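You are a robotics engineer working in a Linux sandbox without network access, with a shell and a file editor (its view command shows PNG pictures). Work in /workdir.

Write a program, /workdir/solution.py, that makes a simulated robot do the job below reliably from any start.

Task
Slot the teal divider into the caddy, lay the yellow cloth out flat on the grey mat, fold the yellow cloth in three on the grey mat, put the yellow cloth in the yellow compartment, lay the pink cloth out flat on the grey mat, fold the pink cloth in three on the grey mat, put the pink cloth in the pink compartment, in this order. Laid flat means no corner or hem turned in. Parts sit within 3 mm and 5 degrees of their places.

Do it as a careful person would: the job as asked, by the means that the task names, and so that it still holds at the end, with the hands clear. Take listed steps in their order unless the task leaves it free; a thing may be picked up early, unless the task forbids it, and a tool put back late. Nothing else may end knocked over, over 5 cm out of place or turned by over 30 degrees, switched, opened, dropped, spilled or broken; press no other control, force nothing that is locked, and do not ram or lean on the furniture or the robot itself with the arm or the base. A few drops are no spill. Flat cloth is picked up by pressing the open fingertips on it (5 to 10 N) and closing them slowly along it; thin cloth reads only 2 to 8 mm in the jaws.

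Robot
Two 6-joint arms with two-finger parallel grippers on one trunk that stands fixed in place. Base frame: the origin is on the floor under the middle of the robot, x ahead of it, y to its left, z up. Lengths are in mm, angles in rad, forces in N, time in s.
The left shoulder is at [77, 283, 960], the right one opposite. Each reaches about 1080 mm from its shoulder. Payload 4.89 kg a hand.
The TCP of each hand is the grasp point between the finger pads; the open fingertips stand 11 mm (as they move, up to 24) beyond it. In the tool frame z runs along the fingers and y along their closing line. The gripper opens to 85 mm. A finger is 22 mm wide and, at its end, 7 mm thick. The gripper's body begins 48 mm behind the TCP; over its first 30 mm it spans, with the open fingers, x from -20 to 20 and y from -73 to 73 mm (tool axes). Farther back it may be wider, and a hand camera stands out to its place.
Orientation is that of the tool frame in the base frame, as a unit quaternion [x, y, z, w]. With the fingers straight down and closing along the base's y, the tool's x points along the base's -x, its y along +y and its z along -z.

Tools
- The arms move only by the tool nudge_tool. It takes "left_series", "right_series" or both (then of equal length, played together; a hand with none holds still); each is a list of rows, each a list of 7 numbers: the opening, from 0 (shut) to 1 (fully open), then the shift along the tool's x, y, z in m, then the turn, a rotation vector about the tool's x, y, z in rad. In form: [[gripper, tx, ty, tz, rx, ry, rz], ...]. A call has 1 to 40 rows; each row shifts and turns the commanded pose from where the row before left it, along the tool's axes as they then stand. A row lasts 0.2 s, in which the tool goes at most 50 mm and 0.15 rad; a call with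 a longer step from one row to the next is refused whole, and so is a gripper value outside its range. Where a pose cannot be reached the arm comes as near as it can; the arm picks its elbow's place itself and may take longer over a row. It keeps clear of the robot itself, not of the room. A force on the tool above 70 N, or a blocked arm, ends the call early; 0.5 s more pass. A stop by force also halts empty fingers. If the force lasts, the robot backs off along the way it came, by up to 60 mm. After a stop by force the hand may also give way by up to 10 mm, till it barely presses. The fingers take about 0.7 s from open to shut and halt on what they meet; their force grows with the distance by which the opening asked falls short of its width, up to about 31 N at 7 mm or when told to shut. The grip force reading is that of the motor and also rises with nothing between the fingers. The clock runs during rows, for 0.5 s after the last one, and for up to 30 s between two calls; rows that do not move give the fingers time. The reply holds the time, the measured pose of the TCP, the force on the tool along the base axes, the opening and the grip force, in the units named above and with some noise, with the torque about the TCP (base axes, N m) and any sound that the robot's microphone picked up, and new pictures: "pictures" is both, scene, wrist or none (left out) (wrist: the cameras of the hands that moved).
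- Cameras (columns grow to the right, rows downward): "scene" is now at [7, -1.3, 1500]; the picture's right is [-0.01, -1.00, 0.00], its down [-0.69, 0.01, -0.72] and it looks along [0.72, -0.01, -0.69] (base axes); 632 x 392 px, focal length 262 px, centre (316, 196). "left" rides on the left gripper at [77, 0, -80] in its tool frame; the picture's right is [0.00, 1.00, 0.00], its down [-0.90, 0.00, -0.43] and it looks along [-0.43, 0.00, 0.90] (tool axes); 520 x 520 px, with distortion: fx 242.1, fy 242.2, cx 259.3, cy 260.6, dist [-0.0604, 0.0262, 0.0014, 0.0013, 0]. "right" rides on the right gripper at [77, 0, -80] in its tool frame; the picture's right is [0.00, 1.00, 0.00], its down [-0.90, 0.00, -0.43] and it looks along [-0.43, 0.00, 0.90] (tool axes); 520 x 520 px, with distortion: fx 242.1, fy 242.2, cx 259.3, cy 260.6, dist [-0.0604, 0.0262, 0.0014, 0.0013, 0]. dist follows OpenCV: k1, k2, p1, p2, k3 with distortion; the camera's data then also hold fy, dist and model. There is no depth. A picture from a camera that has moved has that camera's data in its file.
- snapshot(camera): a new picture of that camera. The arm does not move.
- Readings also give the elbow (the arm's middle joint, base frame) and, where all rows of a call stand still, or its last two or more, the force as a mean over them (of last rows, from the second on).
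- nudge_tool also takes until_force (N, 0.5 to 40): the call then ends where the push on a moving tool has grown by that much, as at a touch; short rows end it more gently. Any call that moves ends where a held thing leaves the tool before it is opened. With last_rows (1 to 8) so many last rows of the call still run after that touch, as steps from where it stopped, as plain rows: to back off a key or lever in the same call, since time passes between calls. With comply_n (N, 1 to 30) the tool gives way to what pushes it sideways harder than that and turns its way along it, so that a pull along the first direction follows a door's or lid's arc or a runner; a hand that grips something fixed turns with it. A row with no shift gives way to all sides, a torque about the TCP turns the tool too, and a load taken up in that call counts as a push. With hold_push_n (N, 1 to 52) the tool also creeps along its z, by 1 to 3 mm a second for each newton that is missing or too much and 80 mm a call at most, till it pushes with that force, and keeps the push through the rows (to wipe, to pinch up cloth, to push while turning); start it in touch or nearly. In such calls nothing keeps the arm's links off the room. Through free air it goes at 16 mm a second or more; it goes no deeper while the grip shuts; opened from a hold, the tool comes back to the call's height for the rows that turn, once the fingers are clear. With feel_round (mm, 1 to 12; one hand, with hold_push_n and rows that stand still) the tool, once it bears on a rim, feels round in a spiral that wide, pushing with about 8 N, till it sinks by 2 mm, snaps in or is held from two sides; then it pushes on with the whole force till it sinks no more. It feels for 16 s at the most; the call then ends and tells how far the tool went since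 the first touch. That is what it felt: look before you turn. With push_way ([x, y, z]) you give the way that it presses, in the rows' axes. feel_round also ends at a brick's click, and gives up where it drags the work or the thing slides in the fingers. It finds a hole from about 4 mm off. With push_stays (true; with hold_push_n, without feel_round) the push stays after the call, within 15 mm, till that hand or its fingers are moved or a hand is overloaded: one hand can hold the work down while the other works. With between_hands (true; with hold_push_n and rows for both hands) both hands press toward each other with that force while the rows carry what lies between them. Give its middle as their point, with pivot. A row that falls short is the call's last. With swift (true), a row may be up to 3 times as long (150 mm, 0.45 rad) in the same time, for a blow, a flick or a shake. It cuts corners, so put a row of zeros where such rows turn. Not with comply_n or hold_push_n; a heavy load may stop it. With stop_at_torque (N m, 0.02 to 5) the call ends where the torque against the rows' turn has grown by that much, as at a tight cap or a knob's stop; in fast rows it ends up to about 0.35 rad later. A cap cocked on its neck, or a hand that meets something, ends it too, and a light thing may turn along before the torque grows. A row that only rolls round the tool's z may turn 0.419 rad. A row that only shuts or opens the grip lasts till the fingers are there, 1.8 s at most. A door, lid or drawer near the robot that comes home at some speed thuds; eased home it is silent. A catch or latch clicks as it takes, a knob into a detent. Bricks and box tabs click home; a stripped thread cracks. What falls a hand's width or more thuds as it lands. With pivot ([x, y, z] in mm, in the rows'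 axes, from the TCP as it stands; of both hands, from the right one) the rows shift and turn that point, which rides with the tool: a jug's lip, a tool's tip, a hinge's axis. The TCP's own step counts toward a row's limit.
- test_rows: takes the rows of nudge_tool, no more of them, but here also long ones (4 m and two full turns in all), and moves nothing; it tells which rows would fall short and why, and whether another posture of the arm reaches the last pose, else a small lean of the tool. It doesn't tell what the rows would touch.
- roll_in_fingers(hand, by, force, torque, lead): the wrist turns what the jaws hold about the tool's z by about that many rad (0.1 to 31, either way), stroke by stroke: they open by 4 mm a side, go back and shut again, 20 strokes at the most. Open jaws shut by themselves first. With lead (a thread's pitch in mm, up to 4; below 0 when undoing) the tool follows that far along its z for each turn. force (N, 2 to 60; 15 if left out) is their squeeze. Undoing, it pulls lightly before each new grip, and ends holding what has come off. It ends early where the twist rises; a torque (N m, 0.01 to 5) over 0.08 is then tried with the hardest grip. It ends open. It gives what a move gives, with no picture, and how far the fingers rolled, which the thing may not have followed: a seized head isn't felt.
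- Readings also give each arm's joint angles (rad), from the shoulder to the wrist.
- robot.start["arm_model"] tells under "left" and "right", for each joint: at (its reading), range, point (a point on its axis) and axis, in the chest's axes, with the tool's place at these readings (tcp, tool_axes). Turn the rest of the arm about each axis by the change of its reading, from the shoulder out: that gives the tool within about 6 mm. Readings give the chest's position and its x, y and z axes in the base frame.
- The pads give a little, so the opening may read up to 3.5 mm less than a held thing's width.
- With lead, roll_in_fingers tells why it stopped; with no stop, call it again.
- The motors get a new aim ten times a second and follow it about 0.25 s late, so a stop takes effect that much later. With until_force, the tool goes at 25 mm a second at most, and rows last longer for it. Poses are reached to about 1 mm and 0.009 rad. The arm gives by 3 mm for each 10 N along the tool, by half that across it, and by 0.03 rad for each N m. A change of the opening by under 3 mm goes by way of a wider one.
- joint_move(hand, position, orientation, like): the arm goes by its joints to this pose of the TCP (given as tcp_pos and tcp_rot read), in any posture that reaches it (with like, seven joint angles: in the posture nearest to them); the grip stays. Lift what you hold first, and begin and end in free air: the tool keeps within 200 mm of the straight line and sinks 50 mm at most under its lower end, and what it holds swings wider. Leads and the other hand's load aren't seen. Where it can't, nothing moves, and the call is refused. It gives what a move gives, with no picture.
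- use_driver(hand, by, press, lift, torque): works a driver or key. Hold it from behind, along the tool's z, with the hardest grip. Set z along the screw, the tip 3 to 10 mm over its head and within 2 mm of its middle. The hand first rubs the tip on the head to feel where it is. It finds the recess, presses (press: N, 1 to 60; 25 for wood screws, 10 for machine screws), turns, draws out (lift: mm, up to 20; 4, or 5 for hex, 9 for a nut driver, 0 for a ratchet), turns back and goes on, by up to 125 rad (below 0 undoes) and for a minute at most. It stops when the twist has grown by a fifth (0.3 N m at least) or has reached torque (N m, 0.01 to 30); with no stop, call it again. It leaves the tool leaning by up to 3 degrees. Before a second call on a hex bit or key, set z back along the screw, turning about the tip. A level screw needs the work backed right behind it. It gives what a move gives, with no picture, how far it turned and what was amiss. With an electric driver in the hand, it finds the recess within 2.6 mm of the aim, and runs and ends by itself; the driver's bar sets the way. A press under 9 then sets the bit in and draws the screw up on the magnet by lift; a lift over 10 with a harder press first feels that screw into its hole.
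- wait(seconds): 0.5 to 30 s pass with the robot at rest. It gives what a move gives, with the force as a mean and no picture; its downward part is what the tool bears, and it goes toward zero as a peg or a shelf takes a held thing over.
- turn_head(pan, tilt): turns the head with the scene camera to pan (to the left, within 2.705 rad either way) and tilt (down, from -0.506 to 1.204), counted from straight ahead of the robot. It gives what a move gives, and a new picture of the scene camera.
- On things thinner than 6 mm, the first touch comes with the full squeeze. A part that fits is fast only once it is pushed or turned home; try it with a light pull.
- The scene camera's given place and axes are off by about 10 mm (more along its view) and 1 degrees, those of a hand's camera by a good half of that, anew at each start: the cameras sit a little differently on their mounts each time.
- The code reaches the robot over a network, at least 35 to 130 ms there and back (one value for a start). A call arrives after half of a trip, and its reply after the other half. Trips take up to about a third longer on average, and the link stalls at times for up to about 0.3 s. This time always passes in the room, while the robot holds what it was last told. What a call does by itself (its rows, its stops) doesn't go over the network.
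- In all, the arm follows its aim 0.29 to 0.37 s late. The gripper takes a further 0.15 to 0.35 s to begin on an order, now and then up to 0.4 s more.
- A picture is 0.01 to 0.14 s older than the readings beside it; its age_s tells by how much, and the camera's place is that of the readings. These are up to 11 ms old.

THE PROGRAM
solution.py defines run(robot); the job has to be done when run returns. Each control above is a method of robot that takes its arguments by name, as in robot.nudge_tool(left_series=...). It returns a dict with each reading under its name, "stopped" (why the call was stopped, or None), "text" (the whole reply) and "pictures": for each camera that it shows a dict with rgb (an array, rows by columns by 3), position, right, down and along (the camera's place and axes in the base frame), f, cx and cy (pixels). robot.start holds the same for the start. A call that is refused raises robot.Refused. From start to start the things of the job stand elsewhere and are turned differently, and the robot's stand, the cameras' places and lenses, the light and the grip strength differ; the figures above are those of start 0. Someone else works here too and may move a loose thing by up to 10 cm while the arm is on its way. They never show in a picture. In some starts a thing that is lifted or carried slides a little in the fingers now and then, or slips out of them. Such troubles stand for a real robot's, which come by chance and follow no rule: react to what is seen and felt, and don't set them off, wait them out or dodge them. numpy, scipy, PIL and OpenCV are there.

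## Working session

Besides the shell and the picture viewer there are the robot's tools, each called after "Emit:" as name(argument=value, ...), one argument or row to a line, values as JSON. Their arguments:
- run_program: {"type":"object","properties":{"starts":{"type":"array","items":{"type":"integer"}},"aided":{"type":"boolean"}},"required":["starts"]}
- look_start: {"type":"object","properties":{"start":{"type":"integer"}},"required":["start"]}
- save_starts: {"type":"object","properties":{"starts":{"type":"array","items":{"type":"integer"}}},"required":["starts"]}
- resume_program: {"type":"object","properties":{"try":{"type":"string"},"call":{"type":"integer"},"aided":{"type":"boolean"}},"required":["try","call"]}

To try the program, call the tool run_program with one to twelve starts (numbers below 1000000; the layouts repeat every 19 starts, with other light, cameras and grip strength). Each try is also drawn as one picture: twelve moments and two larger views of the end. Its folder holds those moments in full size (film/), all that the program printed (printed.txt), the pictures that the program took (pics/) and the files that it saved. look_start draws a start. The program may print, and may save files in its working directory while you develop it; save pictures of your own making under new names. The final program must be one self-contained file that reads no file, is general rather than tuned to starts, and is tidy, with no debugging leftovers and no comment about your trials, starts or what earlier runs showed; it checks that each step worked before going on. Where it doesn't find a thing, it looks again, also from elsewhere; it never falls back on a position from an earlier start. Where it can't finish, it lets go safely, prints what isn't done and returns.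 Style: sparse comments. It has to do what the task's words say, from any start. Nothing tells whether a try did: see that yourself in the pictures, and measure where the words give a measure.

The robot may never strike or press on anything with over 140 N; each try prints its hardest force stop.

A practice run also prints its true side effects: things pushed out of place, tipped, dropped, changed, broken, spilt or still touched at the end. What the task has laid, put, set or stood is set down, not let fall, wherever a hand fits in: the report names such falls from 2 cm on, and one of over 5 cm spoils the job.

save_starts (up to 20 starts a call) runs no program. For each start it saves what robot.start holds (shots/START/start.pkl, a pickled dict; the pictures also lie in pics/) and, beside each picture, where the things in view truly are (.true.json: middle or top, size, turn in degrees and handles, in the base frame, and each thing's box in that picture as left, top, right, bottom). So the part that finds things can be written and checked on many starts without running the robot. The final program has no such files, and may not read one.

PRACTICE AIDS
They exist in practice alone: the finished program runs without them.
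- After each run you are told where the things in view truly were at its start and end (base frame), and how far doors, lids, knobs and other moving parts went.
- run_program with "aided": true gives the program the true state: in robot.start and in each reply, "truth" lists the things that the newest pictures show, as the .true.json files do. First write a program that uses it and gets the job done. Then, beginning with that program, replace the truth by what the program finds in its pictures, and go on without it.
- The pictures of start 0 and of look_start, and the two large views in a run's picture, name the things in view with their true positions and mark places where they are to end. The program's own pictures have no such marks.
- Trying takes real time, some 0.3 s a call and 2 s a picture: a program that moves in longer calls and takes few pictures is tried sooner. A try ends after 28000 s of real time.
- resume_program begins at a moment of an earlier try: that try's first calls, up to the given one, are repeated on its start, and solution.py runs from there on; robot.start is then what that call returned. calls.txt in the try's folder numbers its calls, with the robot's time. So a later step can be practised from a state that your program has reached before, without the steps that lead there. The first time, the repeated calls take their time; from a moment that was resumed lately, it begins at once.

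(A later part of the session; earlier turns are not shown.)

```bash
cd /workdir && cat dev/p2_motion.py && cat dev/p3_divider.py
```

```text
# ---------------------------------------------------------------- motion

CAMERA = np.array([77.0, 0.0, -80.0])
SIDE = {'left': 1, 'right': -1}
OTHER = {'left': 'right', 'right': 'left'}


class Pose:
    """TCP position, the bearing the hand's camera faces, the fingertips' lean (degrees) and the opening (mm)."""

    def __init__(self, pos, yaw=0.0, lean=(0, 0, 0), gap=85.0):
        self.pos, self.yaw, self.lean, self.gap = np.array(pos, float), float(yaw), np.array(lean, float), float(gap)

    @property
    def rot(self):
        tip = Rot.from_rotvec(np.radians([self.lean[1], -self.lean[0], 0]))
        return tip * Rot.from_euler('z', self.yaw, degrees=True) * Rot.from_quat([0, 1, 0, 0])

    @staticmethod
    def of(pos, rot, near_yaw, gap):
        z = rot.apply(UP)
        lean = at(z, 0) / max(np.hypot(z[0], z[1]), 1e-9) * np.degrees(np.arccos(np.clip(-z[2], -1, 1)))
        level = Rot.from_rotvec(np.radians([lean[1], -lean[0], 0])).inv() * rot
        return Pose(pos, near_yaw + wrap(bearing(level.apply([-1, 0, 0])) - near_yaw), lean, gap)

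    @property
    def tip(self):
        return self.pos + tip_reach(self.gap) * self.rot.apply(UP)

    def but(self, **changes):
        return Pose(**{**vars(self), **changes})

    def moved(self, shift):
        return self.but(pos=self.pos + shift)

    def toward(self, other, t):
        return Pose(**{k: v + (vars(other)[k] - v) * t for k, v in vars(self).items()})


def tip_reach(gap):
    """How far the fingertips stand beyond the TCP at this opening."""
    return float(np.interp(gap, [0, 20, 40, 60, 85], [24.0, 24.0, 22.5, 18.5, 11.0]))


def camera_at(place, yaw, tilt=0.0):
    pose = Pose(place, yaw, -tilt * heading(yaw))
    return pose.moved(-pose.rot.apply(CAMERA))


def camera_on(target, yaw, distance, slope):
    """Looks at the target `slope` degrees from upright, with it in the clear upper half of the picture."""
    sight = np.sin(np.radians(slope)) * heading(yaw) - np.cos(np.radians(slope)) * UP
    return camera_at(target - distance * sight, yaw, 13 - slope)


class Arms:
    def __init__(self, robot):
        self.robot, self.now = robot, dict(robot.start)
        self.aim = {h: Pose((0, 0, 0), gap=85 if self.width(h) > 80 else max(self.width(h) - 8, 0)) for h in HANDS}
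        self.aim = {h: self.measured(h) for h in HANDS}
        self.holding = {h: None for h in HANDS}  # the least width at which a hand still holds its load
        self.mount = {c: np.zeros(6) for c in (*HANDS, 'scene')}
        self.white = {c: np.ones(3) for c in (*HANDS, 'scene')}
        chest = np.array(robot.start['chest position'])
        self.shoulder = {h: chest + robot.start['arm_model'][h]['point'][0] for h in HANDS}

    def measured(self, h):
        return Pose.of(self.now[h + '_tcp_pos'], Rot.from_quat(self.now[h + '_tcp_rot']), self.aim[h].yaw, self.aim[h].gap)

    def width(self, h):
        return self.now[h + '_grip_width']

    def force(self, h):
        return np.array(self.now.get(h + '_mean force') or self.now[h + '_contact_force'], float)

    def look(self, camera):
        pic = self.robot.snapshot(camera=camera)['pictures'][camera]
        return View(pic, self.mount[camera], self.white[camera])

    def spare_reach(self, h, pose):
        """How much of the upper and lower arm's length is left at this pose."""
        z = pose.rot.apply(UP)
        wrist = pose.pos - 242 * z - self.shoulder[h]
        ahead = heading(bearing(wrist) + SIDE[h] * np.degrees(np.arcsin(min(134 / np.hypot(*wrist[:2]), 1))))
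        wrist = wrist - 100 * unit(np.cross(z, left_of(ahead)))
        return 812 - np.hypot(wrist @ ahead, wrist[2])

    def outward(self, h, pos):
        return unit(at(pos - self.shoulder[h], 0))

    def in_reach(self, h, pose, spare=8.0):
        """The pose, leaning outward as far as it takes to reach it."""
        for extra in range(0, 62, 2):
            leaning = pose.but(lean=pose.lean + extra * self.outward(h, pose.pos))
            if self.spare_reach(h, leaning) >= spare:
                break
        return leaning

    def tips_at(self, h, point, yaw, gap=0.0, lean=(0, 0, 0), way=None):
        """The pose with the fingertips at this point, leaning `way` (else outward) as far as the reach asks."""
        way = self.outward(h, point) if way is None else way
        for extra in range(0, 62, 2):
            pose = Pose(point, yaw, lean + extra * way, gap)
            pose = pose.moved(point - pose.tip)
            if self.spare_reach(h, pose) >= 8:
                break
        return pose

    def go(self, step=45.0, turn=0.14, **kw):
        """Plays the way points given as left= and right= together; other arguments go to nudge_tool."""
        paths = {h: kw.pop(h) for h in HANDS if h in kw}
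        paths = {h: p if isinstance(p, list) else [p] for h, p in paths.items()}
        track = {h: [self.aim[h]] for h in paths}
        for i in range(max(map(len, paths.values()))):
            legs = {h: (track[h][-1], p[min(i, len(p) - 1)]) for h, p in paths.items()}
            n = max(max(np.linalg.norm(b.pos - a.pos) / step,
                        np.radians(np.hypot(b.yaw - a.yaw, np.linalg.norm(b.lean - a.lean))) / turn)
                    for a, b in legs.values())
            n = max(int(np.ceil(n - 1e-6)), 1)
            for h, (a, b) in legs.items():
                track[h] += [a.toward(b, (k + 1) / n).but(gap=b.gap) for k in range(n)]
        for first in range(0, len(track[h]) - 1, 40):
            if not self.play({h: t[first:first + 41] for h, t in track.items()}, kw):
                return False
        return True

    def play(self, track, options):
        series = {}
        track = {h: [p.but(gap=0) for p in poses] if self.holding[h] is not None else poses for h, poses in track.items()}
        for h, poses in track.items():
            rots = [p.rot for p in poses]
            series[h + '_series'] = [
                [float(np.clip(b.gap / 85, 0, 1)), *(ra.inv().apply(b.pos - a.pos) / 1000).tolist(),
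                 *(ra.inv() * rb).as_rotvec().tolist()]
                for a, b, ra, rb in zip(poses, poses[1:], rots, rots[1:])]
        self.now = self.robot.nudge_tool(**series, **options)
        arrived = not self.now['stopped']
        for h, poses in track.items():
            pos = np.array(self.now[h + '_tcp_pos'])
            aim = poses[-1]
            if self.now['stopped']:
                fine = [a.toward(b, t / 10).but(gap=b.gap) for a, b in zip(poses, poses[1:]) for t in range(11)]
                aim = min(fine[::-1], key=lambda p: np.linalg.norm(p.pos - pos))
            if 'hold_push_n' in options:
                z = aim.rot.apply(UP)
                aim = aim.moved(z * ((pos - aim.pos) @ z + 0.3 * max(-self.force(h) @ z, 0)))
            self.aim[h] = aim
            real = self.measured(h)
            if (np.linalg.norm(real.pos - aim.pos) > 5 + 0.3 * np.linalg.norm(self.force(h))
                    or (real.rot.inv() * aim.rot).magnitude() > 0.06):
                self.aim[h], arrived = real, False
        if self.now['stopped']:
            log('   stopped:', self.now['stopped'])
        lost = [h for h in track if self.holding[h] is not None and self.width(h) < self.holding[h]]
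        if lost:
            log('   LOST', lost, [self.width(h) for h in lost])
            for h in lost:
                self.holding[h] = None
            raise Slipped
        return arrived

    def travel(self, **targets):
        """A move through free air, tried again where the arm fell behind or was stopped."""
        targets = {h: [self.in_reach(h, p) for p in (path if isinstance(path, list) else [path])]
                   for h, path in targets.items()}
        if self.go(**targets):
            return True
        return self.go(step=25.0, **{h: path[-1] for h, path in targets.items()})

    def settle(self, *hands):
        """Waits in free air and takes the hands' real places as their aims."""
        self.go(**{h: [self.aim[h]] * 2 for h in hands})
        for h in hands:
            self.aim[h] = self.aim[h].but(pos=self.measured(h).pos)

    def parking(self, h):
        return Pose((480, 440 * SIDE[h], 1050))

    def rise(self, hands, z):
        low = {h: self.in_reach(h, self.aim[h].but(pos=at(self.aim[h].pos, z))) for h in hands if self.aim[h].pos[2] < z - 5}
        if low:
            self.go(**low)

    def park(self, *hands):
        hands = [h for h in hands if np.linalg.norm(self.aim[h].pos - self.parking(h).pos) > 20]
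        if hands:
            self.rise(hands, TABLE_GUESS + 120)
            self.travel(**{h: self.parking(h) for h in hands})


# ---------------------------------------------------------------- the table

class Table:
    """What is known of the work place; measuring the mat also calibrates the hand cameras."""

    def __init__(self, arms):
        self.arms = arms
        self.mats = {}
        self.caddy = self.yellow_side = None
        arms.park(*HANDS)
        rough = self.find_mat()
        for h in HANDS:
            rough = self.mats[h] = self.calibrate(h, rough)
            if h == 'left':
                arms.park(h)
        self.mat = self.mats['right']
        self.calibrate_head()

    def head_views(self):
        for pan, tilt in ((0.0, 0.8), (-0.45, 0.75), (0.45, 0.75), (0.0, 0.55)):
            self.arms.robot.turn_head(pan=pan, tilt=tilt)
            yield self.arms.look('scene')

    def hand_views(self, h, places):
        for x, y in places:
            self.arms.travel(**{h: camera_at((x, y, TABLE_GUESS + 400), 0)})
            yield self.arms.look(h)

    def find_mat(self):
        for views in (self.head_views(), self.hand_views('left', ((600, 100), (600, -100)))):
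            for view in views:
                mat = rough_mat(view)
                if mat is not None:
                    return mat
        raise Failed('the grey mat was not found')

    def calibrate(self, h, mat):
        arms, s = self.arms, SIDE[h]
        for attempt in range(3):
            arms.white[h], arms.mount[h] = np.ones(3), np.zeros(6)
            arms.travel(**{h: camera_at(mat.point(-105, 0, 310 + 30 * attempt), 0)})
            views = [arms.look(h)]
            mat = rough_mat(views[0]) or mat
            arms.white[h] = table_white(Plan(views[0], mat.centre, 220, mat.z, 3.0).rgb)
            views[0].rgb /= arms.white[h].astype(np.float32)
            for u, v, z, yaw, tilt in ((0, 40 * s, 280, -80 * s, 0), (-150, 0, 200, 0, -12), (0, -20 * s, 240, 80 * s, 22)):
                arms.travel(**{h: camera_at(mat.point(u, v, z + 30 * attempt), yaw, tilt)})
                views.append(arms.look(h))
            fit = fit_mount(views, mat)
            if fit is not None:
                arms.mount[h] = fit[0]
                log('calib', h, np.degrees(fit[0][:3]), fit[0][3:], fit[1].centre, fit[1].yaw)
                return fit[1]
        raise Failed(f'the {h} camera could not be calibrated on the mat')

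    def calibrate_head(self):
        view = next(self.head_views())
        seen = rough_mat(view)
        if seen is not None:
            self.arms.mount['scene'][:3] = Rot.align_vectors([view.rays(self.mat.centre)], [view.rays(seen.centre)])[0].as_rotvec()

    def left_view(self):
        """A picture of the left camera, placed as the right arm measures the table."""
        view, a, b = self.arms.look('left'), self.mats['left'], self.mats['right']
        turn = Rot.from_euler('z', b.yaw - a.yaw, degrees=True).as_matrix()
        view.R, view.pos = turn @ view.R, b.centre + turn @ (view.pos - a.centre)
        return view

    def search(self, finder, places):
        """The first result of `finder` in pictures of the head, then of the right hand."""
        self.arms.park(*HANDS)
        for view in self.head_views():
            tint = table_white(Plan(view, self.mat.centre, 260, self.mat.z, 3.0).rgb * self.arms.white['scene'])
            view.rgb *= (self.arms.white['scene'] / tint).astype(np.float32)
            self.arms.white['scene'] = tint
            found = finder(view)
            if found is not None:
                return found
        for view in self.hand_views('right', [self.mat.point(u, v)[:2] for u, v in places]):
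            found = finder(view)
            if found is not None:
                return found
        return None

    def find_caddy(self):
        found = self.search(lambda view: rough_caddy(view, self.mat.centre), ((-60, -300), (-60, 0), (80, -200)))
        if found is None:
            raise Failed('the caddy was not found')
        self.caddy, self.yellow_side = found

    def measure_caddy(self):
        """Averages two looks from either side of the slot."""
        fits = []
        for attempt in range(7):
            if self.caddy is None or (attempt == 4 and not fits):
                self.find_caddy()
            place = self.caddy.point(-25, 40 if attempt % 2 else -40, 270 + 30 * (attempt // 2))
            self.arms.travel(right=camera_at(place, self.caddy.yaw, 12))
            view = self.arms.look('right')
            self.caddy, self.yellow_side = rough_caddy(view, self.mat.centre) or (self.caddy, self.yellow_side)
            fit = fit_caddy(view, self.caddy, self.yellow_side)
            if fit is None:
                continue
            self.caddy = fit
            fits.append(fit)
            if len(fits) > 1 and np.linalg.norm(fit.centre - fits[-2].centre) < 3:
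                self.caddy = Frame((fit.centre + fits[-2].centre) / 2, (fit.yaw + fits[-2].yaw) / 2)
                return
        raise Failed('the caddy could not be measured')

    def caddy_unmoved(self):
        fit = fit_caddy(self.arms.look('right'), self.caddy, self.yellow_side, 0)
        if fit is None:
            return False
        off = self.caddy.local(fit.centre)
        return abs(off[0]) < 4 and abs(off[1]) < 1.5 and abs(fit.yaw - self.caddy.yaw) < 0.5


# ---------------------------------------------------------------- the divider

class Divider:
    REST_HEIGHT = 26.5  # of the standing board's middle over the mat
    RIM = 35.0

    def __init__(self, table):
        self.table, self.arms = table, table.arms
        self.z = table.mat.z + self.REST_HEIGHT

    def grasp_pose(self, board):
        """Square to the board and near its middle, leaning only as far as the reach asks."""
        options = []
        outward = self.arms.outward('right', board.centre)
        along = board.u * np.sign(board.u @ outward)
        across = board.v * np.sign(board.v @ outward)
        for shift in (0, 15, 30):
            for pitch in (0, 10, 20, 30):
                for roll in range(0, 46):
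                    yaw = wrap(bearing(-along)) if pitch else wrap(board.yaw + 90, 180) - 90
                    rot = (Rot.from_rotvec(np.radians(roll) * np.cross(-UP, across))
                           * Pose((0, 0, 0), yaw, pitch * along).rot)
                    top = board.centre - shift * along + UP * BOARD[2] / 2
                    pose = Pose.of(top + (12 - 0.25 * roll) * rot.apply(UP), rot, yaw, 50)
                    if self.arms.spare_reach('right', pose) > 3:
                        options.append((3 * roll + 0.3 * pitch + 0.3 * shift, pose))
                        break
        if not options:
            raise Failed('the divider is out of reach')
        return min(options, key=lambda o: o[0])[1]

    def find(self):
        board = self.table.search(lambda view: rough_board(view, self.table.mat.centre, self.z, 520),
                                  ((100, 0), (100, -250), (100, 150), (-100, 0)))
        if board is None:
            raise Failed('the divider was not found')
        return board

    def pick(self):
        arms = self.arms
        board = self.find()
        for attempt in range(6):
            across = board.v * np.sign(board.v @ arms.outward('right', board.centre))
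            arms.travel(right=camera_on(board.centre, bearing(across), 290 + 30 * (attempt % 3), 38))
            view = arms.look('right')
            seen = rough_board(view, board.centre, self.z, 320)
            if seen is None:
                board = self.find()
                continue
            board, seen = seen, standing_board(view, seen)
            if seen is None:
                continue
            board = seen
            grasp = self.grasp_pose(board)
            back = -grasp.rot.apply(UP)
            arms.travel(right=[grasp.moved(110 * back), grasp.moved(45 * back)])
            seen = self.held_or_standing(arms.look('right'), board)
            if not seen or not arms.go(right=grasp, step=8, until_force=6):
                arms.go(right=arms.aim['right'].moved(100 * back))
                continue
            arms.go(right=[grasp.but(gap=g).moved(0.01 * k * back) for k, g in enumerate((35, 22, 14, 8, 0, 0))])
            log('closed', arms.width('right'), arms.force('right'), arms.now['right_ft_torque'])
            if not 2 < arms.width('right') < 8:
                arms.go(right=[grasp, grasp.moved(100 * back)])
                continue
            arms.holding['right'] = 1.5
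            arms.go(right=grasp.moved(20 * back), step=8)
            arms.go(right=grasp.moved(60 * back + (1 - back[2]) * 60 * UP), step=25)
            upright = Rot.from_euler('z', board.yaw, degrees=True)
            tipped = Rot.align_vectors([grasp.rot.apply([0, 1, 0]), board.u],
                                       [board.v * np.sign(board.v @ grasp.rot.apply([0, 1, 0])), board.u])[0] * upright
            centre = board.centre + (UP - tipped.apply(UP)) * BOARD[2] / 2
            self.hold = grasp.rot.inv().apply(centre - grasp.pos) * [1, 0, 1], grasp.rot.inv() * tipped
            return
        raise Failed('the divider could not be picked up')

    def held_or_standing(self, view, board):
        top = np.array([board.point(u, 0, BOARD[2] / 2) for u in np.linspace(-50, 50, 21)])
        near = np.stack([top + v * board.v for v in np.linspace(-5, 5, 11)])
        return coloured(view.sample(near), 'teal').any(0).mean() > 0.7

    def tool_for(self, near, far, slide=0.0):
        """The hand's pose that puts the held board's lower corners at (aside, height over the caddy's floor)."""
        caddy, (offset, turn) = self.table.caddy, self.hold
        aside, rise = np.subtract(far, near) / BOARD[0]
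        board = Rot.from_euler('ZY', [np.radians(caddy.yaw) + aside, -np.arcsin(rise)])
        centre = caddy.point(slide, *np.add(near, far) / 2) + board.apply(UP) * BOARD[2] / 2
        rot = board * Rot.from_euler('z', np.pi * (turn.apply([1, 0, 0])[0] > 0)) * turn.inv()
        return Pose.of(centre - rot.apply(offset), rot, caddy.yaw, 0)

    def hover(self):
        """Brings the board next to the slot and makes sure that the caddy is still there."""
        for attempt in range(3):
            self.arms.travel(right=self.tool_for((25, self.RIM + 55), (25, self.RIM + 55)))
            if attempt == 2 or self.table.caddy_unmoved():
                return
            self.table.measure_caddy()

    def side_views(self):
        caddy = self.table.caddy
        for attempt in range(3):
            stand = camera_on(caddy.point(0, 0, self.RIM + 15), caddy.yaw - 90, 320 + 30 * attempt, 55 - 5 * attempt)
            if np.linalg.norm(self.arms.aim['left'].pos - stand.pos) > 20:
                self.arms.travel(left=stand)
            yield self.table.left_view()

    def seen_board(self, centre):
        """The middle and the slope of the board over the slot, judged against the caddy by the left camera."""
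        caddy = self.table.caddy
        for view in self.side_views():
            ends = board_ends(view, centre, caddy.u, UP)
            floor = floor_edges(view, caddy, 'yellow' if self.table.yellow_side > 0 else 'pink', 1, 8)[1:]
            if self.bias is None and min(map(len, floor)) > 4:
                self.bias = np.mean([np.median(caddy.local(pts)[:, 0]) for pts in floor]) * caddy.u
            if ends is not None and self.bias is not None:
                log('seen', ends.mean(0) - centre, self.bias, ends[1, 2] - ends[0, 2], np.linalg.norm(ends[1] - ends[0]))
                return ends.mean(0) - self.bias, np.arcsin((ends[1, 2] - ends[0, 2]) / BOARD[0])
        raise Failed('the held divider could not be seen')

    def measure_hold(self):
        """Updates how the board sits in the fingers; returns the heights of its near and far lower corner."""
        tool, (offset, turn) = self.arms.measured('right'), self.hold
        centre, slope = self.seen_board(tool.pos + tool.rot.apply(offset))
        along = (tool.rot * turn).apply([1, 0, 0])
        slipped = slope - np.arcsin(along[2] * np.sign(along @ self.table.caddy.u))
        turn = tool.rot.inv() * Rot.from_rotvec(-slipped * self.table.caddy.v) * tool.rot * turn
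        self.hold = tool.rot.inv().apply(centre - tool.pos) * [1, 0, 1], turn
        return centre[2] - self.table.caddy.z - BOARD[2] / 2 + np.array([-0.5, 0.5]) * slope * BOARD[0]

    def sweep(self, width):
        """Places (aside, height) for a lower corner that feels from side to side for its slot as it sinks."""
        t = np.linspace(0, 1, 39)
        aside = width * np.sin(6 * np.pi * t) * np.interp(t, [0, 0.1, 0.75, 1], [0.6, 1, 1, 0.3])
        return np.c_[aside, self.RIM + np.interp(t, [0, 0.75, 1], [1.5, -3.5, -8])]

    def enter(self, width):
        """Feels the far end into its ribs, then the near end while the far one bears against the caddy's wall."""
        arms, rim = self.arms, self.RIM
        self.bias, self.slide = None, 3.0
        for near, far in ((45, 45), (20, 10)):
            arms.go(right=self.tool_for((0, rim + near), (0, rim + far), -3), step=15)
            arms.settle('right')
            self.measure_hold()
        arms.go(right=[self.tool_for((0, rim + 10), far, -3) for far in self.sweep(width)])
        heights = self.measure_hold()
        log('far', heights - rim, arms.force('right'), arms.now['right_ft_torque'])
        for width in (3.0, 4.0, 5.0):
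            if heights[1] > rim - 3.5:
                return False
            arms.go(right=self.tool_for((0, rim + 6), (0, rim - 8), self.slide), step=2)
            log('wall', arms.force('right'), arms.now['right_ft_torque'])
            slides = self.slide + np.linspace(0, 1.5, 39)
            arms.go(right=[self.tool_for(near, (0, rim - 8), slide) for near, slide in zip(self.sweep(width), slides)])
            self.slide = slides[-1]
            heights = self.measure_hold()
            log('near', heights - rim, arms.force('right'), arms.now['right_ft_torque'])
            if heights.max() < rim - 3.5:
                return True
        return False

    def press_home(self):
        """Presses the board down, and lets go if it then stands level on the caddy's floor."""
        arms = self.arms
        arms.go(right=[self.tool_for((0, z), (0, z), self.slide - 1) for z in (14, -6)], step=4, until_force=6)
        level = arms.aim['right']
        arms.go(right=[level] * 6, hold_push_n=12)
        log('down', arms.measured('right').pos - self.tool_for((0, 0), (0, 0)).pos, arms.force('right'), arms.now['right_ft_torque'])
        arms.go(right=level)
        if not self.seated():
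            return False
        arms.holding['right'] = None
        arms.go(right=level.but(gap=30))
        arms.go(right=level.but(gap=30).moved(80 * UP))
        return True

    def seated(self):
        for view in self.side_views():
            tops = board_top(view, self.table.caddy)
            log('seated?', tops)
            if tops is not None:
                return abs(tops - BOARD[2] - 1).max() < 6
        return False

    def slot_in(self):
        self.table.measure_caddy()
        self.pick()
        for attempt in range(4):
            self.hover()
            if self.enter(3.0 + 0.7 * attempt) and self.press_home():
                log('seated', self.seated())
                return
            self.arms.go(right=self.arms.aim['right'].moved(45 * UP), step=12)
        raise Failed('the divider did not go into its slot')
```

```bash
cd /workdir && cat dev/p4_cloth.py
```

```text
# ---------------------------------------------------------------- the cloths

class Pincher:
    """Pinches, carries, lays down and draws cloth with one hand or both."""
    HELD = 0.8  # least opening that counts as cloth in the jaws

    def __init__(self, arms):
        self.arms = arms

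    def pose(self, h, point, yaw, gap):
        """Keeps the closing line level; to reach far, the hand leans about that line and turns a little."""
        options = []
        for turn in (0, -15, 15, -30, 30, -45, 45):
            way = heading(yaw + turn)
            pose = self.arms.tips_at(h, point, yaw + turn, gap, way=way * np.sign(way @ self.arms.outward(h, point)))
            options.append((np.linalg.norm(pose.lean) + 0.35 * abs(turn), pose))
        return min(options, key=lambda o: o[0])[1]

    def hover(self, poses):
        arms = self.arms
        arms.rise(poses, min(p.pos[2] for p in poses.values()) + 70)
        arms.travel(**{h: [p.moved(110 * UP), p.moved(55 * UP)] for h, p in poses.items()})
        arms.settle(*poses)

    def press(self, hands, force, rows=10):
        self.arms.go(**{h: [self.arms.aim[h]] * rows for h in hands}, hold_push_n=force)

    def touch(self, poses, force, rows=10):
        """Sets the fingertips down; False if one of them met something above the cloth."""
        arms = self.arms
        arms.go(**{h: p.moved(4 * UP) for h, p in poses.items()}, step=12, until_force=4)
        self.press(poses, force, rows)
        heights = [arms.measured(h).tip[2] - p.tip[2] for h, p in poses.items()]
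        log('  touch', np.array(heights), [(arms.force(h).round(1), arms.now[h + '_ft_torque']) for h in poses])
        return max(heights) < 14

    def slide_finger(self, h, way, gaps, shift=0 * UP):
        """Way points that move only the finger on the side `way`, while the other one stands still."""
        pose = self.arms.aim[h]
        line = pose.rot.apply([0, 1, 0])
        line = line * np.sign(line @ way)
        return [pose.but(gap=g).moved(line * (g - pose.gap) / 2 + shift * (k + 1) / len(gaps) + 0.01 * k * UP)
                for k, g in enumerate(gaps)]

    def pinch(self, poses, ways, force=9, least=1.3):
        """Gathers the cloth under the fingertips from the side `ways`; a hand that misses tries further in."""
        arms, todo = self.arms, dict(poses)
        for _ in range(3):
            if not self.touch(todo, force):
                break
            arms.go(**{h: self.slide_finger(h, ways[h], [*np.arange(p.gap - 4, 0, -4), 0, 0, 0]) for h, p in todo.items()},
                    hold_push_n=force)
            arms.go(**{h: arms.aim[h].moved(10 * UP) for h in todo}, step=10)
            log('  pinched', [(h, arms.width(h)) for h in todo])
            todo = {h: p.moved(-5 * ways[h]) for h, p in todo.items() if arms.width(h) < least}
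            if not todo:
                for h in poses:
                    arms.holding[h] = self.HELD
                return True
            arms.go(**{h: [p.moved(16 * UP)] * 3 for h, p in todo.items()})
        self.let_go(poses, 40)
        return False

    def let_go(self, hands, gap):
        arms = self.arms
        for h in hands:
            arms.holding[h] = None
        arms.go(**{h: [arms.aim[h].but(gap=gap)] * 3 for h in hands})
        arms.go(**{h: arms.aim[h].moved(70 * UP) for h in hands}, step=25)

    def smooth_out(self, ways, gap, shifts):
        """Presses the pinches down, opens them toward `ways` and draws the cloth on by `shifts`."""
        arms = self.arms
        for h in ways:
            arms.holding[h] = None
        self.press(ways, 5, 6)
        arms.go(**{h: self.slide_finger(h, way, [*np.arange(5, gap, 5), gap, gap]) for h, way in ways.items()}, hold_push_n=5)
        if max(np.linalg.norm(s) for s in shifts.values()) > 1:
            arms.go(**{h: arms.aim[h].moved(s) for h, s in shifts.items()}, step=6, hold_push_n=3)
        arms.go(**{h: arms.aim[h].moved(70 * UP) for h in ways}, step=25)

    def draw(self, points, shifts, yaw):
        """Pins the cloth with shut fingertips and draws it along."""
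        arms = self.arms
        poses = {h: arms.tips_at(h, p, yaw - 90 * SIDE[h]) for h, p in points.items()}
        self.hover(poses)
        if self.touch(poses, 3, 8):
            arms.go(**{h: arms.aim[h].moved(s) for h, s in shifts.items()}, step=8, hold_push_n=3)
        arms.go(**{h: arms.aim[h].moved(70 * UP) for h in points}, step=25)


class Cloth:
    GAP = 30.0
    HEM = 12.0  # of cloth left outside a pinch at an edge
    V = {}

    def __init__(self, table, name):
        self.table, self.arms, self.name = table, table.arms, name
        self.fingers = Pincher(self.arms)
        self.mat = table.mat
        self.place = None
        self.drawn_nearer = False

    def on_mat(self, point, margin=0.0):
        return bool((abs(self.mat.local(point)) < MAT_SIDE / 2 - margin).all())

    def find(self):
        table = self.table
        sheet = table.search(lambda view: find_sheet(view, self.name, self.mat.centre, np.array([420, 650]),
                                                     self.mat.z + 10, table.caddy, 2.5), ((0, 0), (0, 250), (150, 100)))
        if sheet is None:
            raise Failed(f'the {self.name} cloth was not found')
        self.place = sheet.frame.centre

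    def look(self):
        """The cloth as the nearer hand's camera sees it from above."""
        arms, mat = self.arms, self.mat
        for attempt in range(6):
            if self.place is None:
                self.find()
            h = 'left' if self.place[1] > mat.centre[1] + 90 else 'right'
            z = mat.z + (1 if self.on_mat(self.place) else 8)
            aside = Pose(at(self.place, mat.z + 220) + [-60, -330 * SIDE[h], 0], arms.aim[OTHER[h]].yaw)
            arms.rise(HANDS, mat.z + 100)
            arms.travel(**{h: camera_on(at(self.place, z), 0, 370, 5), OTHER[h]: aside})
            sheet = find_sheet(arms.look(h), self.name, self.place, 260, z, self.table.caddy)
            if sheet is None:
                self.place = None
                continue
            centred = np.linalg.norm(at(sheet.frame.centre - self.place, 0)) < 55
            self.place = sheet.frame.centre
            if centred:
                show(self, sheet)
                return sheet
        raise Failed(f'the {self.name} cloth could not be seen')

    def unmoved(self, sheet, h):
        """Whether the outline under this hand still lies where it was seen."""
        plan = Plan(self.arms.look(h), self.arms.aim[h].tip, 60, sheet.plan.z, 2.0)
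        differs = coloured(plan.rgb, self.name) != (sheet.covers(plan.grid) > 0.5)
        log('  unmoved', differs[tones(plan.rgb)[2] > 0.25].mean())
        return differs[tones(plan.rgb)[2] > 0.25].mean() < 0.3

    def is_flat(self, sheet, bluntest):
        return (np.sqrt(sheet.area) > 0.975 * CLOTH and sheet.sides().min() > 0.96 * CLOTH
                and all(sheet.corner_angle(*c) < bluntest and self.on_mat(sheet.corner(*c), 4) for c in CORNERS))

    def take(self, sheet, poses, ways, **options):
        """Pinches at these poses; notes the line between the hands and how they are turned against it."""
        arms = self.arms
        self.fingers.hover(poses)
        if not self.unmoved(sheet, 'right') or not self.fingers.pinch(poses, ways, **options):
            return False
        a, b = (arms.aim[h].tip for h in HANDS)
        self.line, self.span = Frame(at((a + b) / 2, self.mat.z), bearing(a - b) - 90), np.linalg.norm(at(a - b, 0))
        return True

    def held_at(self, frame, u, z, lean=0.0, apart=0.0):
        """The hands' poses with the held line across a frame; the fingers lean along its u, or the wrists apart."""
        return {h: self.arms.tips_at(h, frame.point(u, SIDE[h] * self.span / 2, z), frame.yaw + self.turn[h], 0,
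                                     (lean + apart * (-25 if h == 'left' else 12)) * frame.u) for h in HANDS}

    def follow(self, path, **options):
        return self.arms.go(**{h: [poses[h] for poses in path] for h in HANDS}, **options)

    def carry(self, frame, end, path, **options):
        """Moves the held line through (advance, height, lean of the fingers ahead) points toward this end of a frame."""
        return self.follow([self.held_at(frame, end * u, z, end * lean) for u, z, lean in path], **options)

    def edge_poses(self, sheet, end):
        """Pinches across the edge at its two corners, with both fingertips on the cloth and clear of a tub's walls."""
        corners = {h: sheet.corner(end, SIDE[h]) for h in HANDS}
        edge = Frame(corners['right'], bearing(corners['left'] - corners['right']) - 90)
        walled = not self.on_mat(sheet.frame.centre)
        poses = {}
        for h in HANDS:
            for more in range(0, 40, 2):
                point = corners[h] - end * (self.HEM + 4 * walled + self.GAP / 2) * edge.u - SIDE[h] * (15 + more) * edge.v
                pose = self.fingers.pose(h, at(point, self.mat.z + 2 + 2 * walled), edge.yaw - 90 * SIDE[h], self.GAP)
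                pads = [point + pose.rot.apply([x, y * (self.GAP / 2 + 3), 0]) for x in (-7, 7) for y in (-1, 1)]
                room = sheet.size[1] / 2 - abs(sheet.frame.local(point)[1])
                needed = 23 + 0.55 * np.linalg.norm(pose.lean) + 0.25 * abs(wrap(pose.yaw - sheet.frame.yaw + 90, 180))
                if sheet.covers(pads).min() > 0.5 and room >= walled * needed:
                    break
            poses[h] = pose
            log('  take', h, corners[h], more, pose.yaw, pose.lean)
        return poses, edge

    def best_end(self, sheet):
        """The edge within reach that is longest and has the squarest corners."""
        def merit(end):
            corner = self.arms.tips_at('right', sheet.corner(end, -1), 90)
            return (min(sheet.squareness(end, side) for side in (-1, 1)) + sheet.edge_length(end) / 500
                    - (np.linalg.norm(corner.lean) > 55))
        return max((-1, 1), key=merit)

    def draw_nearer(self, sheet):
        """The left hand draws the near corners to where the right hand reaches them too."""
        self.arms.park('right')
        frame = sheet.frame
        for side in (-1, 1):
            corner = frame.local(sheet.corner(-1, side))
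            point = frame.point(corner[0] + 14, side * min(side * corner[1] - 14, sheet.size[1] / 2 - 25))
            self.fingers.draw({'left': at(point, self.mat.z + 4)}, {'left': -105 * frame.u}, frame.yaw)
        self.drawn_nearer = True

    def lay(self, sheet, end):
        """Lifts the cloth by an edge, pulls that taut and draws the cloth out over the mat."""
        arms, mat = self.arms, self.mat
        poses, edge = self.edge_poses(sheet, end)
        if end < 0 and np.linalg.norm(poses['right'].lean) > 22 and not self.drawn_nearer:
            self.draw_nearer(sheet)
            return False
        if not self.take(sheet, poses, {h: end * edge.u for h in HANDS}):
            return False
        self.turn = {h: poses[h].yaw - edge.yaw for h in HANDS}
        hang = CLOTH - self.HEM - self.GAP
        self.carry(self.line, end, [(-10, 50, 0), (-90, hang + 45, 0)], step=35)
        self.carry(mat, end, [(-150, hang + 45, 0)], step=40)
        self.span = CLOTH
        self.carry(mat, end, [(-150, hang + 45, 0)], step=4, until_force=3)
        self.span = np.linalg.norm(arms.aim['left'].tip - arms.aim['right'].tip) - 4
        log('  span', self.span)
        last = 150 - self.HEM - self.GAP
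        self.carry(mat, end, [(-150, hang + 5, 0), (-105, hang - 35, 22), (0, hang / 2, 45), (last - 30, 36, 45), (last - 5, 24, 45)], step=30)
        self.carry(mat, end, [(last - 9, 9, 32), (last - 13, 6, 0)], step=8)
        self.fingers.smooth_out({h: end * mat.u for h in HANDS}, 40, {h: 13 * end * mat.u + 3 * SIDE[h] * mat.v for h in HANDS})
        self.place = mat.point(20 * end, 0)
        return True

    def draw_edge(self, sheet, end):
        """Draws the two corners at this end apart and along the mat, which pulls the wrinkles out."""
        frame, mat = sheet.frame, self.mat
        points = {h: at(sheet.corner(end, SIDE[h]) - 13 * end * frame.u - 15 * SIDE[h] * frame.v, mat.z + 2) for h in HANDS}
        goals = {h: mat.point(147 if end > 0 else -134, SIDE[h] * (max(sheet.edge_length(end), CLOTH) / 2 - 14), 2) for h in HANDS}
        self.fingers.draw(points, {h: goals[h] - points[h] for h in HANDS}, frame.yaw)
        self.place = mat.point(25 * end, 0)

    def spread(self, sheet):
        """Lays the cloth out anew while it has folds, and draws it to and fro while it has only wrinkles."""
        end, strokes, laid = 0, 0, []
        for tries in range(self.V.get('tries', 24)):
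            if end <= 0 and self.is_flat(sheet, 112 if tries < 5 else 120):
                return sheet
            on_mat = self.on_mat(sheet.frame.centre, 80) and np.sqrt(sheet.area) > 0.7 * CLOTH
            nearly = np.sqrt(sheet.area) > 0.925 * CLOTH and sheet.sides().min() > 0.86 * CLOTH
            best = self.best_end(sheet)
            whole = sheet.edge_length(best) > 0.94 * CLOTH and max(sheet.corner_angle(best, side) for side in (-1, 1)) < 115
            if end and on_mat and nearly and strokes < 4 + (end > 0):
                end, strokes = -end, strokes + 1
                self.draw_edge(sheet, end)
            elif end and on_mat and not whole and strokes < 1:
                end, strokes = best, strokes + 1
                self.draw_edge(sheet, end)
            else:
                best = -best if laid[-2:] == [best] * 2 and on_mat else best
                end, strokes = best * self.lay(sheet, best), 0
                laid += [best] if on_mat else []
            sheet = self.look()
        raise Failed(f'the {self.name} cloth could not be laid flat')

    def fold(self, sheet):
        """Pinches the near crease and lays it on the far edge, so that three panels lie on each other."""
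        arms, fingers, frame = self.arms, self.fingers, sheet.frame
        poses, goals = {}, {}
        for h in HANDS:
            near, far = (sheet.corner(end, SIDE[h]) for end in (-1, 1))
            point = near + (far - near) / 3 - self.V.get('recess', 6) / 1.5 * frame.u - 17 * SIDE[h] * frame.v
            for _ in range(20):
                if sheet.covers([point + 14 * SIDE[h] * frame.v + k * frame.u for k in (-20, 20)]).min() > 0.5:
                    break
                point = point - 2 * SIDE[h] * frame.v
            poses[h] = fingers.pose(h, at(point, self.mat.z + 2), frame.yaw - 90 * SIDE[h], self.GAP)
            goals[h] = frame.point(frame.local(far)[0] - self.GAP / 2 + self.V.get('beyond', 0), frame.local(point)[1] + SIDE[h])
        if not self.take(sheet, poses, {h: -frame.u for h in HANDS}):
            return False
        starts = {h: at(arms.aim[h].tip, frame.z) for h in HANDS}
        self.follow([{h: arms.tips_at(h, starts[h] + share * (goals[h] - starts[h]) + z * UP, poses[h].yaw, 0,
                                      -lean * self.V.get('lean', 36) * frame.u, frame.u) for h in HANDS}
                     for share, z, lean in ((0.06, 24, 0), (0.25, 52, 0), (0.5, 62, 0.2), (0.78, 46, 0.6), (1, 12, 1))], step=12)
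        log('  folded', [arms.aim[h].lean for h in HANDS])
        arms.holding = {h: None for h in HANDS}
        self.follow([{h: arms.aim[h].but(gap=g).moved(UP * g / 3) for h in HANDS} for g in (10, 20, 20, 20)])
        self.follow([{h: arms.tips_at(h, arms.aim[h].tip + z * UP + u * frame.u, poses[h].yaw, 20, arms.aim[h].lean, frame.u) for h in HANDS}
                     for u, z in ((26, 5), (34, 60))], step=10)
        self.place = frame.point(80, 0)
        return True

    def is_folded(self, sheet):
        width = sheet.area / sheet.size[1]
        return (0.28 * CLOTH < width < 0.41 * CLOTH and sheet.size[0] < 0.45 * CLOTH and 0.93 * CLOTH < sheet.size[1] < 1.12 * CLOTH
                and all(self.on_mat(sheet.corner(*c)) for c in CORNERS))

    def compartment(self):
        """The compartment's floor, with u across it."""
        table = self.table
        side = table.yellow_side * (1 if self.name == 'yellow' else -1)
        return Frame(table.caddy.point(0, 65 * side), table.caddy.yaw + 90)

    def take_strip(self, sheet):
        """Pushes the lower crease and the upper hem together into the jaws, near both ends of the folded cloth."""
        frame, poses = sheet.frame, {}
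        outline = frame.local(sheet.outline)
        gap, clear, tilt = self.V.get('gap', 40), self.V.get('clear', 3), self.V.get('tilt', 7)
        for h in HANDS:
            v = SIDE[h] * 110
            u = outline[abs(outline[:, 1] - v) < 11, 0].min()
            poses[h] = self.arms.tips_at(h, at(frame.point(u - clear + gap / 2, v), self.mat.z + 3), frame.yaw - 90, gap, tilt * frame.u)
        self.turn = {h: -90 for h in HANDS}
        self.drop = sheet.area / sheet.size[1] + clear - gap
        return self.take(sheet, poses, {h: -frame.u for h in HANDS})

    def hanging_length(self):
        """How far the cloth hangs down between the hands, as the head's camera sees it."""
        a, b = (self.arms.aim[h].tip for h in HANDS)
        view = self.arms.look('scene')
        seen = coloured(view.sample(np.linspace(a, b, 40)[None, 4:-4] - np.arange(-40, 280, 4)[:, None, None] * UP), self.name)
        curtain(view, a, b)
        return 4 * (seen.mean(1) > 0.2).sum()

    def compartment_below(self, goal):
        """Whether the right camera sees the floor's far outer corner where it is expected."""
        view = self.arms.look('right')
        shares = [[coloured(view.sample(np.linspace(goal.point(*a), goal.point(*b), 20)[None]), self.name).mean()
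                   for a, b in (((-60 + d, 0), (-60 + d, -120)), ((-45, -147 + d), (-10, -147 + d)))] for d in (12, -12)]
        log('  below', shares)
        return min(shares[0]) > 0.7 and max(shares[1]) < 0.3

    def turning(self, goal, z):
        """The way from above the mat to above the compartment; the left hand leans aside to make room."""
        line = self.line
        frames = [Frame(line.centre + t * (goal.centre - line.centre), line.yaw + t * (goal.yaw - line.yaw)) for t in np.linspace(0, 1, 6)]
        return [self.held_at(frame, 42, z, 0, min(k / 3, 1)) for k, frame in enumerate(frames)]

    def held_in(self, goal, u, z):
        """Poses within the compartment; where the left hand has to lean far, it stays back and above the divider."""
        for back in range(0, 80, 4):
            left = self.held_at(goal, u + back, z, 0, 1)['left']
            lean = np.linalg.norm(left.lean)
            if lean < 52:
                break
        least = goal.z + 9 + 1.4 * max(lean - 27, 0)
        return {'left': left.moved(UP * max(least - left.tip[2], 0)), 'right': self.held_at(goal, u, z, 0, 1)['right']}

    def store(self, sheet):
        """Carries the folded cloth hanging from its long side and lays it down across the compartment."""
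        arms, fingers, goal = self.arms, self.fingers, self.compartment()
        if not self.take_strip(sheet):
            return False
        self.span += 2
        self.carry(self.line, 1, [(6, 26, 0), (36, 60, 0), (42, 190, 0)], step=15)
        length = self.hanging_length()
        log('  hanging', length, self.drop)
        if length > CLOTH / 2:
            self.put_back()
            return False
        way = self.turning(goal, 140)
        arrived = self.follow(way, step=25)
        log('  carried', arrived, [arms.width(h) for h in HANDS], arms.aim['left'].lean)
        if not arrived or not self.compartment_below(goal):
            self.follow(way[::-1], step=25)
            self.put_back()
            return False
        last = self.V.get('last', 36) - self.drop
        path = [self.held_in(goal, u, z) for u, z in ((47, self.drop + 33), (19, 44), (last, 9))]
        log('  lowered', self.follow(path[:1], step=15), self.follow(path[1:], step=8, until_force=4), arms.aim['left'].lean,
            [goal.local(arms.measured(h).tip).round().tolist() + [round(arms.measured(h).tip[2] - goal.z)] for h in HANDS])
        self.release('right', goal)
        arms.go(right=arms.tips_at('right', goal.point(-130, -110, 200), arms.aim['right'].yaw, 14), step=30)
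        arms.go(left=arms.tips_at('left', arms.aim['left'].tip, arms.aim['left'].yaw), until_force=5)
        log('  upright', arms.aim['left'].lean)
        self.release('left', goal)
        arms.go(left=arms.in_reach('left', arms.aim['left'].moved(150 * goal.u + 40 * UP)), step=30)
        if self.V.get('sweep'):
            in_caddy(self)
            self.sweep(goal)
        return True

    def release(self, h, goal):
        """Opens the leading finger and leaves upward past the pinched cloth, so that this falls ahead."""
        arms = self.arms
        arms.holding[h] = None
        if self.V.get('smooth') and np.linalg.norm(arms.aim[h].lean) < 20:
            return self.fingers.smooth_out({h: -goal.u}, self.V['smooth'], {h: 0 * UP})
        arms.go(**{h: self.fingers.slide_finger(h, -goal.u, [7, 14, 14, 14])})
        pose = arms.aim[h]
        arms.go(**{h: [arms.tips_at(h, pose.tip - 12 * goal.u + z * UP, pose.yaw, 14, pose.lean) for z in (30, 90)]}, step=12)

    def sweep(self, goal):
        """Strokes the two pinched places flat."""
        arms = self.arms
        arms.travel(left=Pose(self.mat.point(-60, 150, 250), arms.aim['left'].yaw))
        z = self.V['sweep']
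        for v in (110, -110):
            path = [arms.tips_at('right', goal.point(u, v, z), goal.yaw - 90) for u, z in ((20, 90), (20, 50), (15, z), (-46, z), (-46, 90))]
            arms.travel(right=path[:2])
            arms.settle('right')
            arms.go(right=path[2:4], step=8, until_force=4)
            arms.go(right=arms.aim['right'].moved(80 * UP), step=20)

    def put_back(self):
        """Draws whatever hangs from the hands out over the mat and lets go."""
        arms, mat = self.arms, self.mat
        hands = [h for h in HANDS if arms.holding[h] is not None]
        for h in set(HANDS) - set(hands):
            arms.park(h)
        self.place = mat.centre
        if len(hands) == 2:
            self.carry(mat, -1, [(-140, 260, 0), (120, 10, 0)], step=25)
        elif hands:
            h, = hands
            arms.rise(hands, mat.z + 400)
            arms.go(**{h: [arms.tips_at(h, mat.point(u, 0, z), arms.aim[h].yaw) for u, z in ((150, 380), (150, 310), (-130, 10))]}, step=25)
        if hands:
            self.fingers.smooth_out({h: -mat.u for h in hands}, 40, {h: 0 * UP for h in hands})

    def view_caddy(self):
        """A picture of the caddy from above, which also updates where it stands."""
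        arms, table = self.arms, self.table
        for _ in range(3):
            arms.rise(HANDS, self.mat.z + 110)
            arms.travel(left=Pose(self.mat.point(-60, 150, 250), arms.aim['left'].yaw))
            arms.travel(right=camera_at(table.caddy.point(-25, 0, 300), table.caddy.yaw, 12))
            view = arms.look('right')
            found = rough_caddy(view, self.mat.centre)
            if found is not None:
                fit = fit_caddy(view, *found)
                log('  caddy', table.caddy.local(found[0].centre), fit and table.caddy.local(fit.centre))
                table.caddy = fit or found[0]
                return view
            table.find_caddy()
        raise Failed('the caddy could not be seen')

    def put_away(self):
        folded = False
        for _ in range(self.V.get('rounds', 6)):
            try:
                sheet = self.look()
                if not (folded and self.is_folded(sheet)):
                    folded = self.fold(self.spread(sheet))
                    self.view_caddy()
                elif self.store(sheet):
                    return
            except Slipped:
                self.put_back()
        raise Failed(f'the {self.name} cloth could not be folded and put away')
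```

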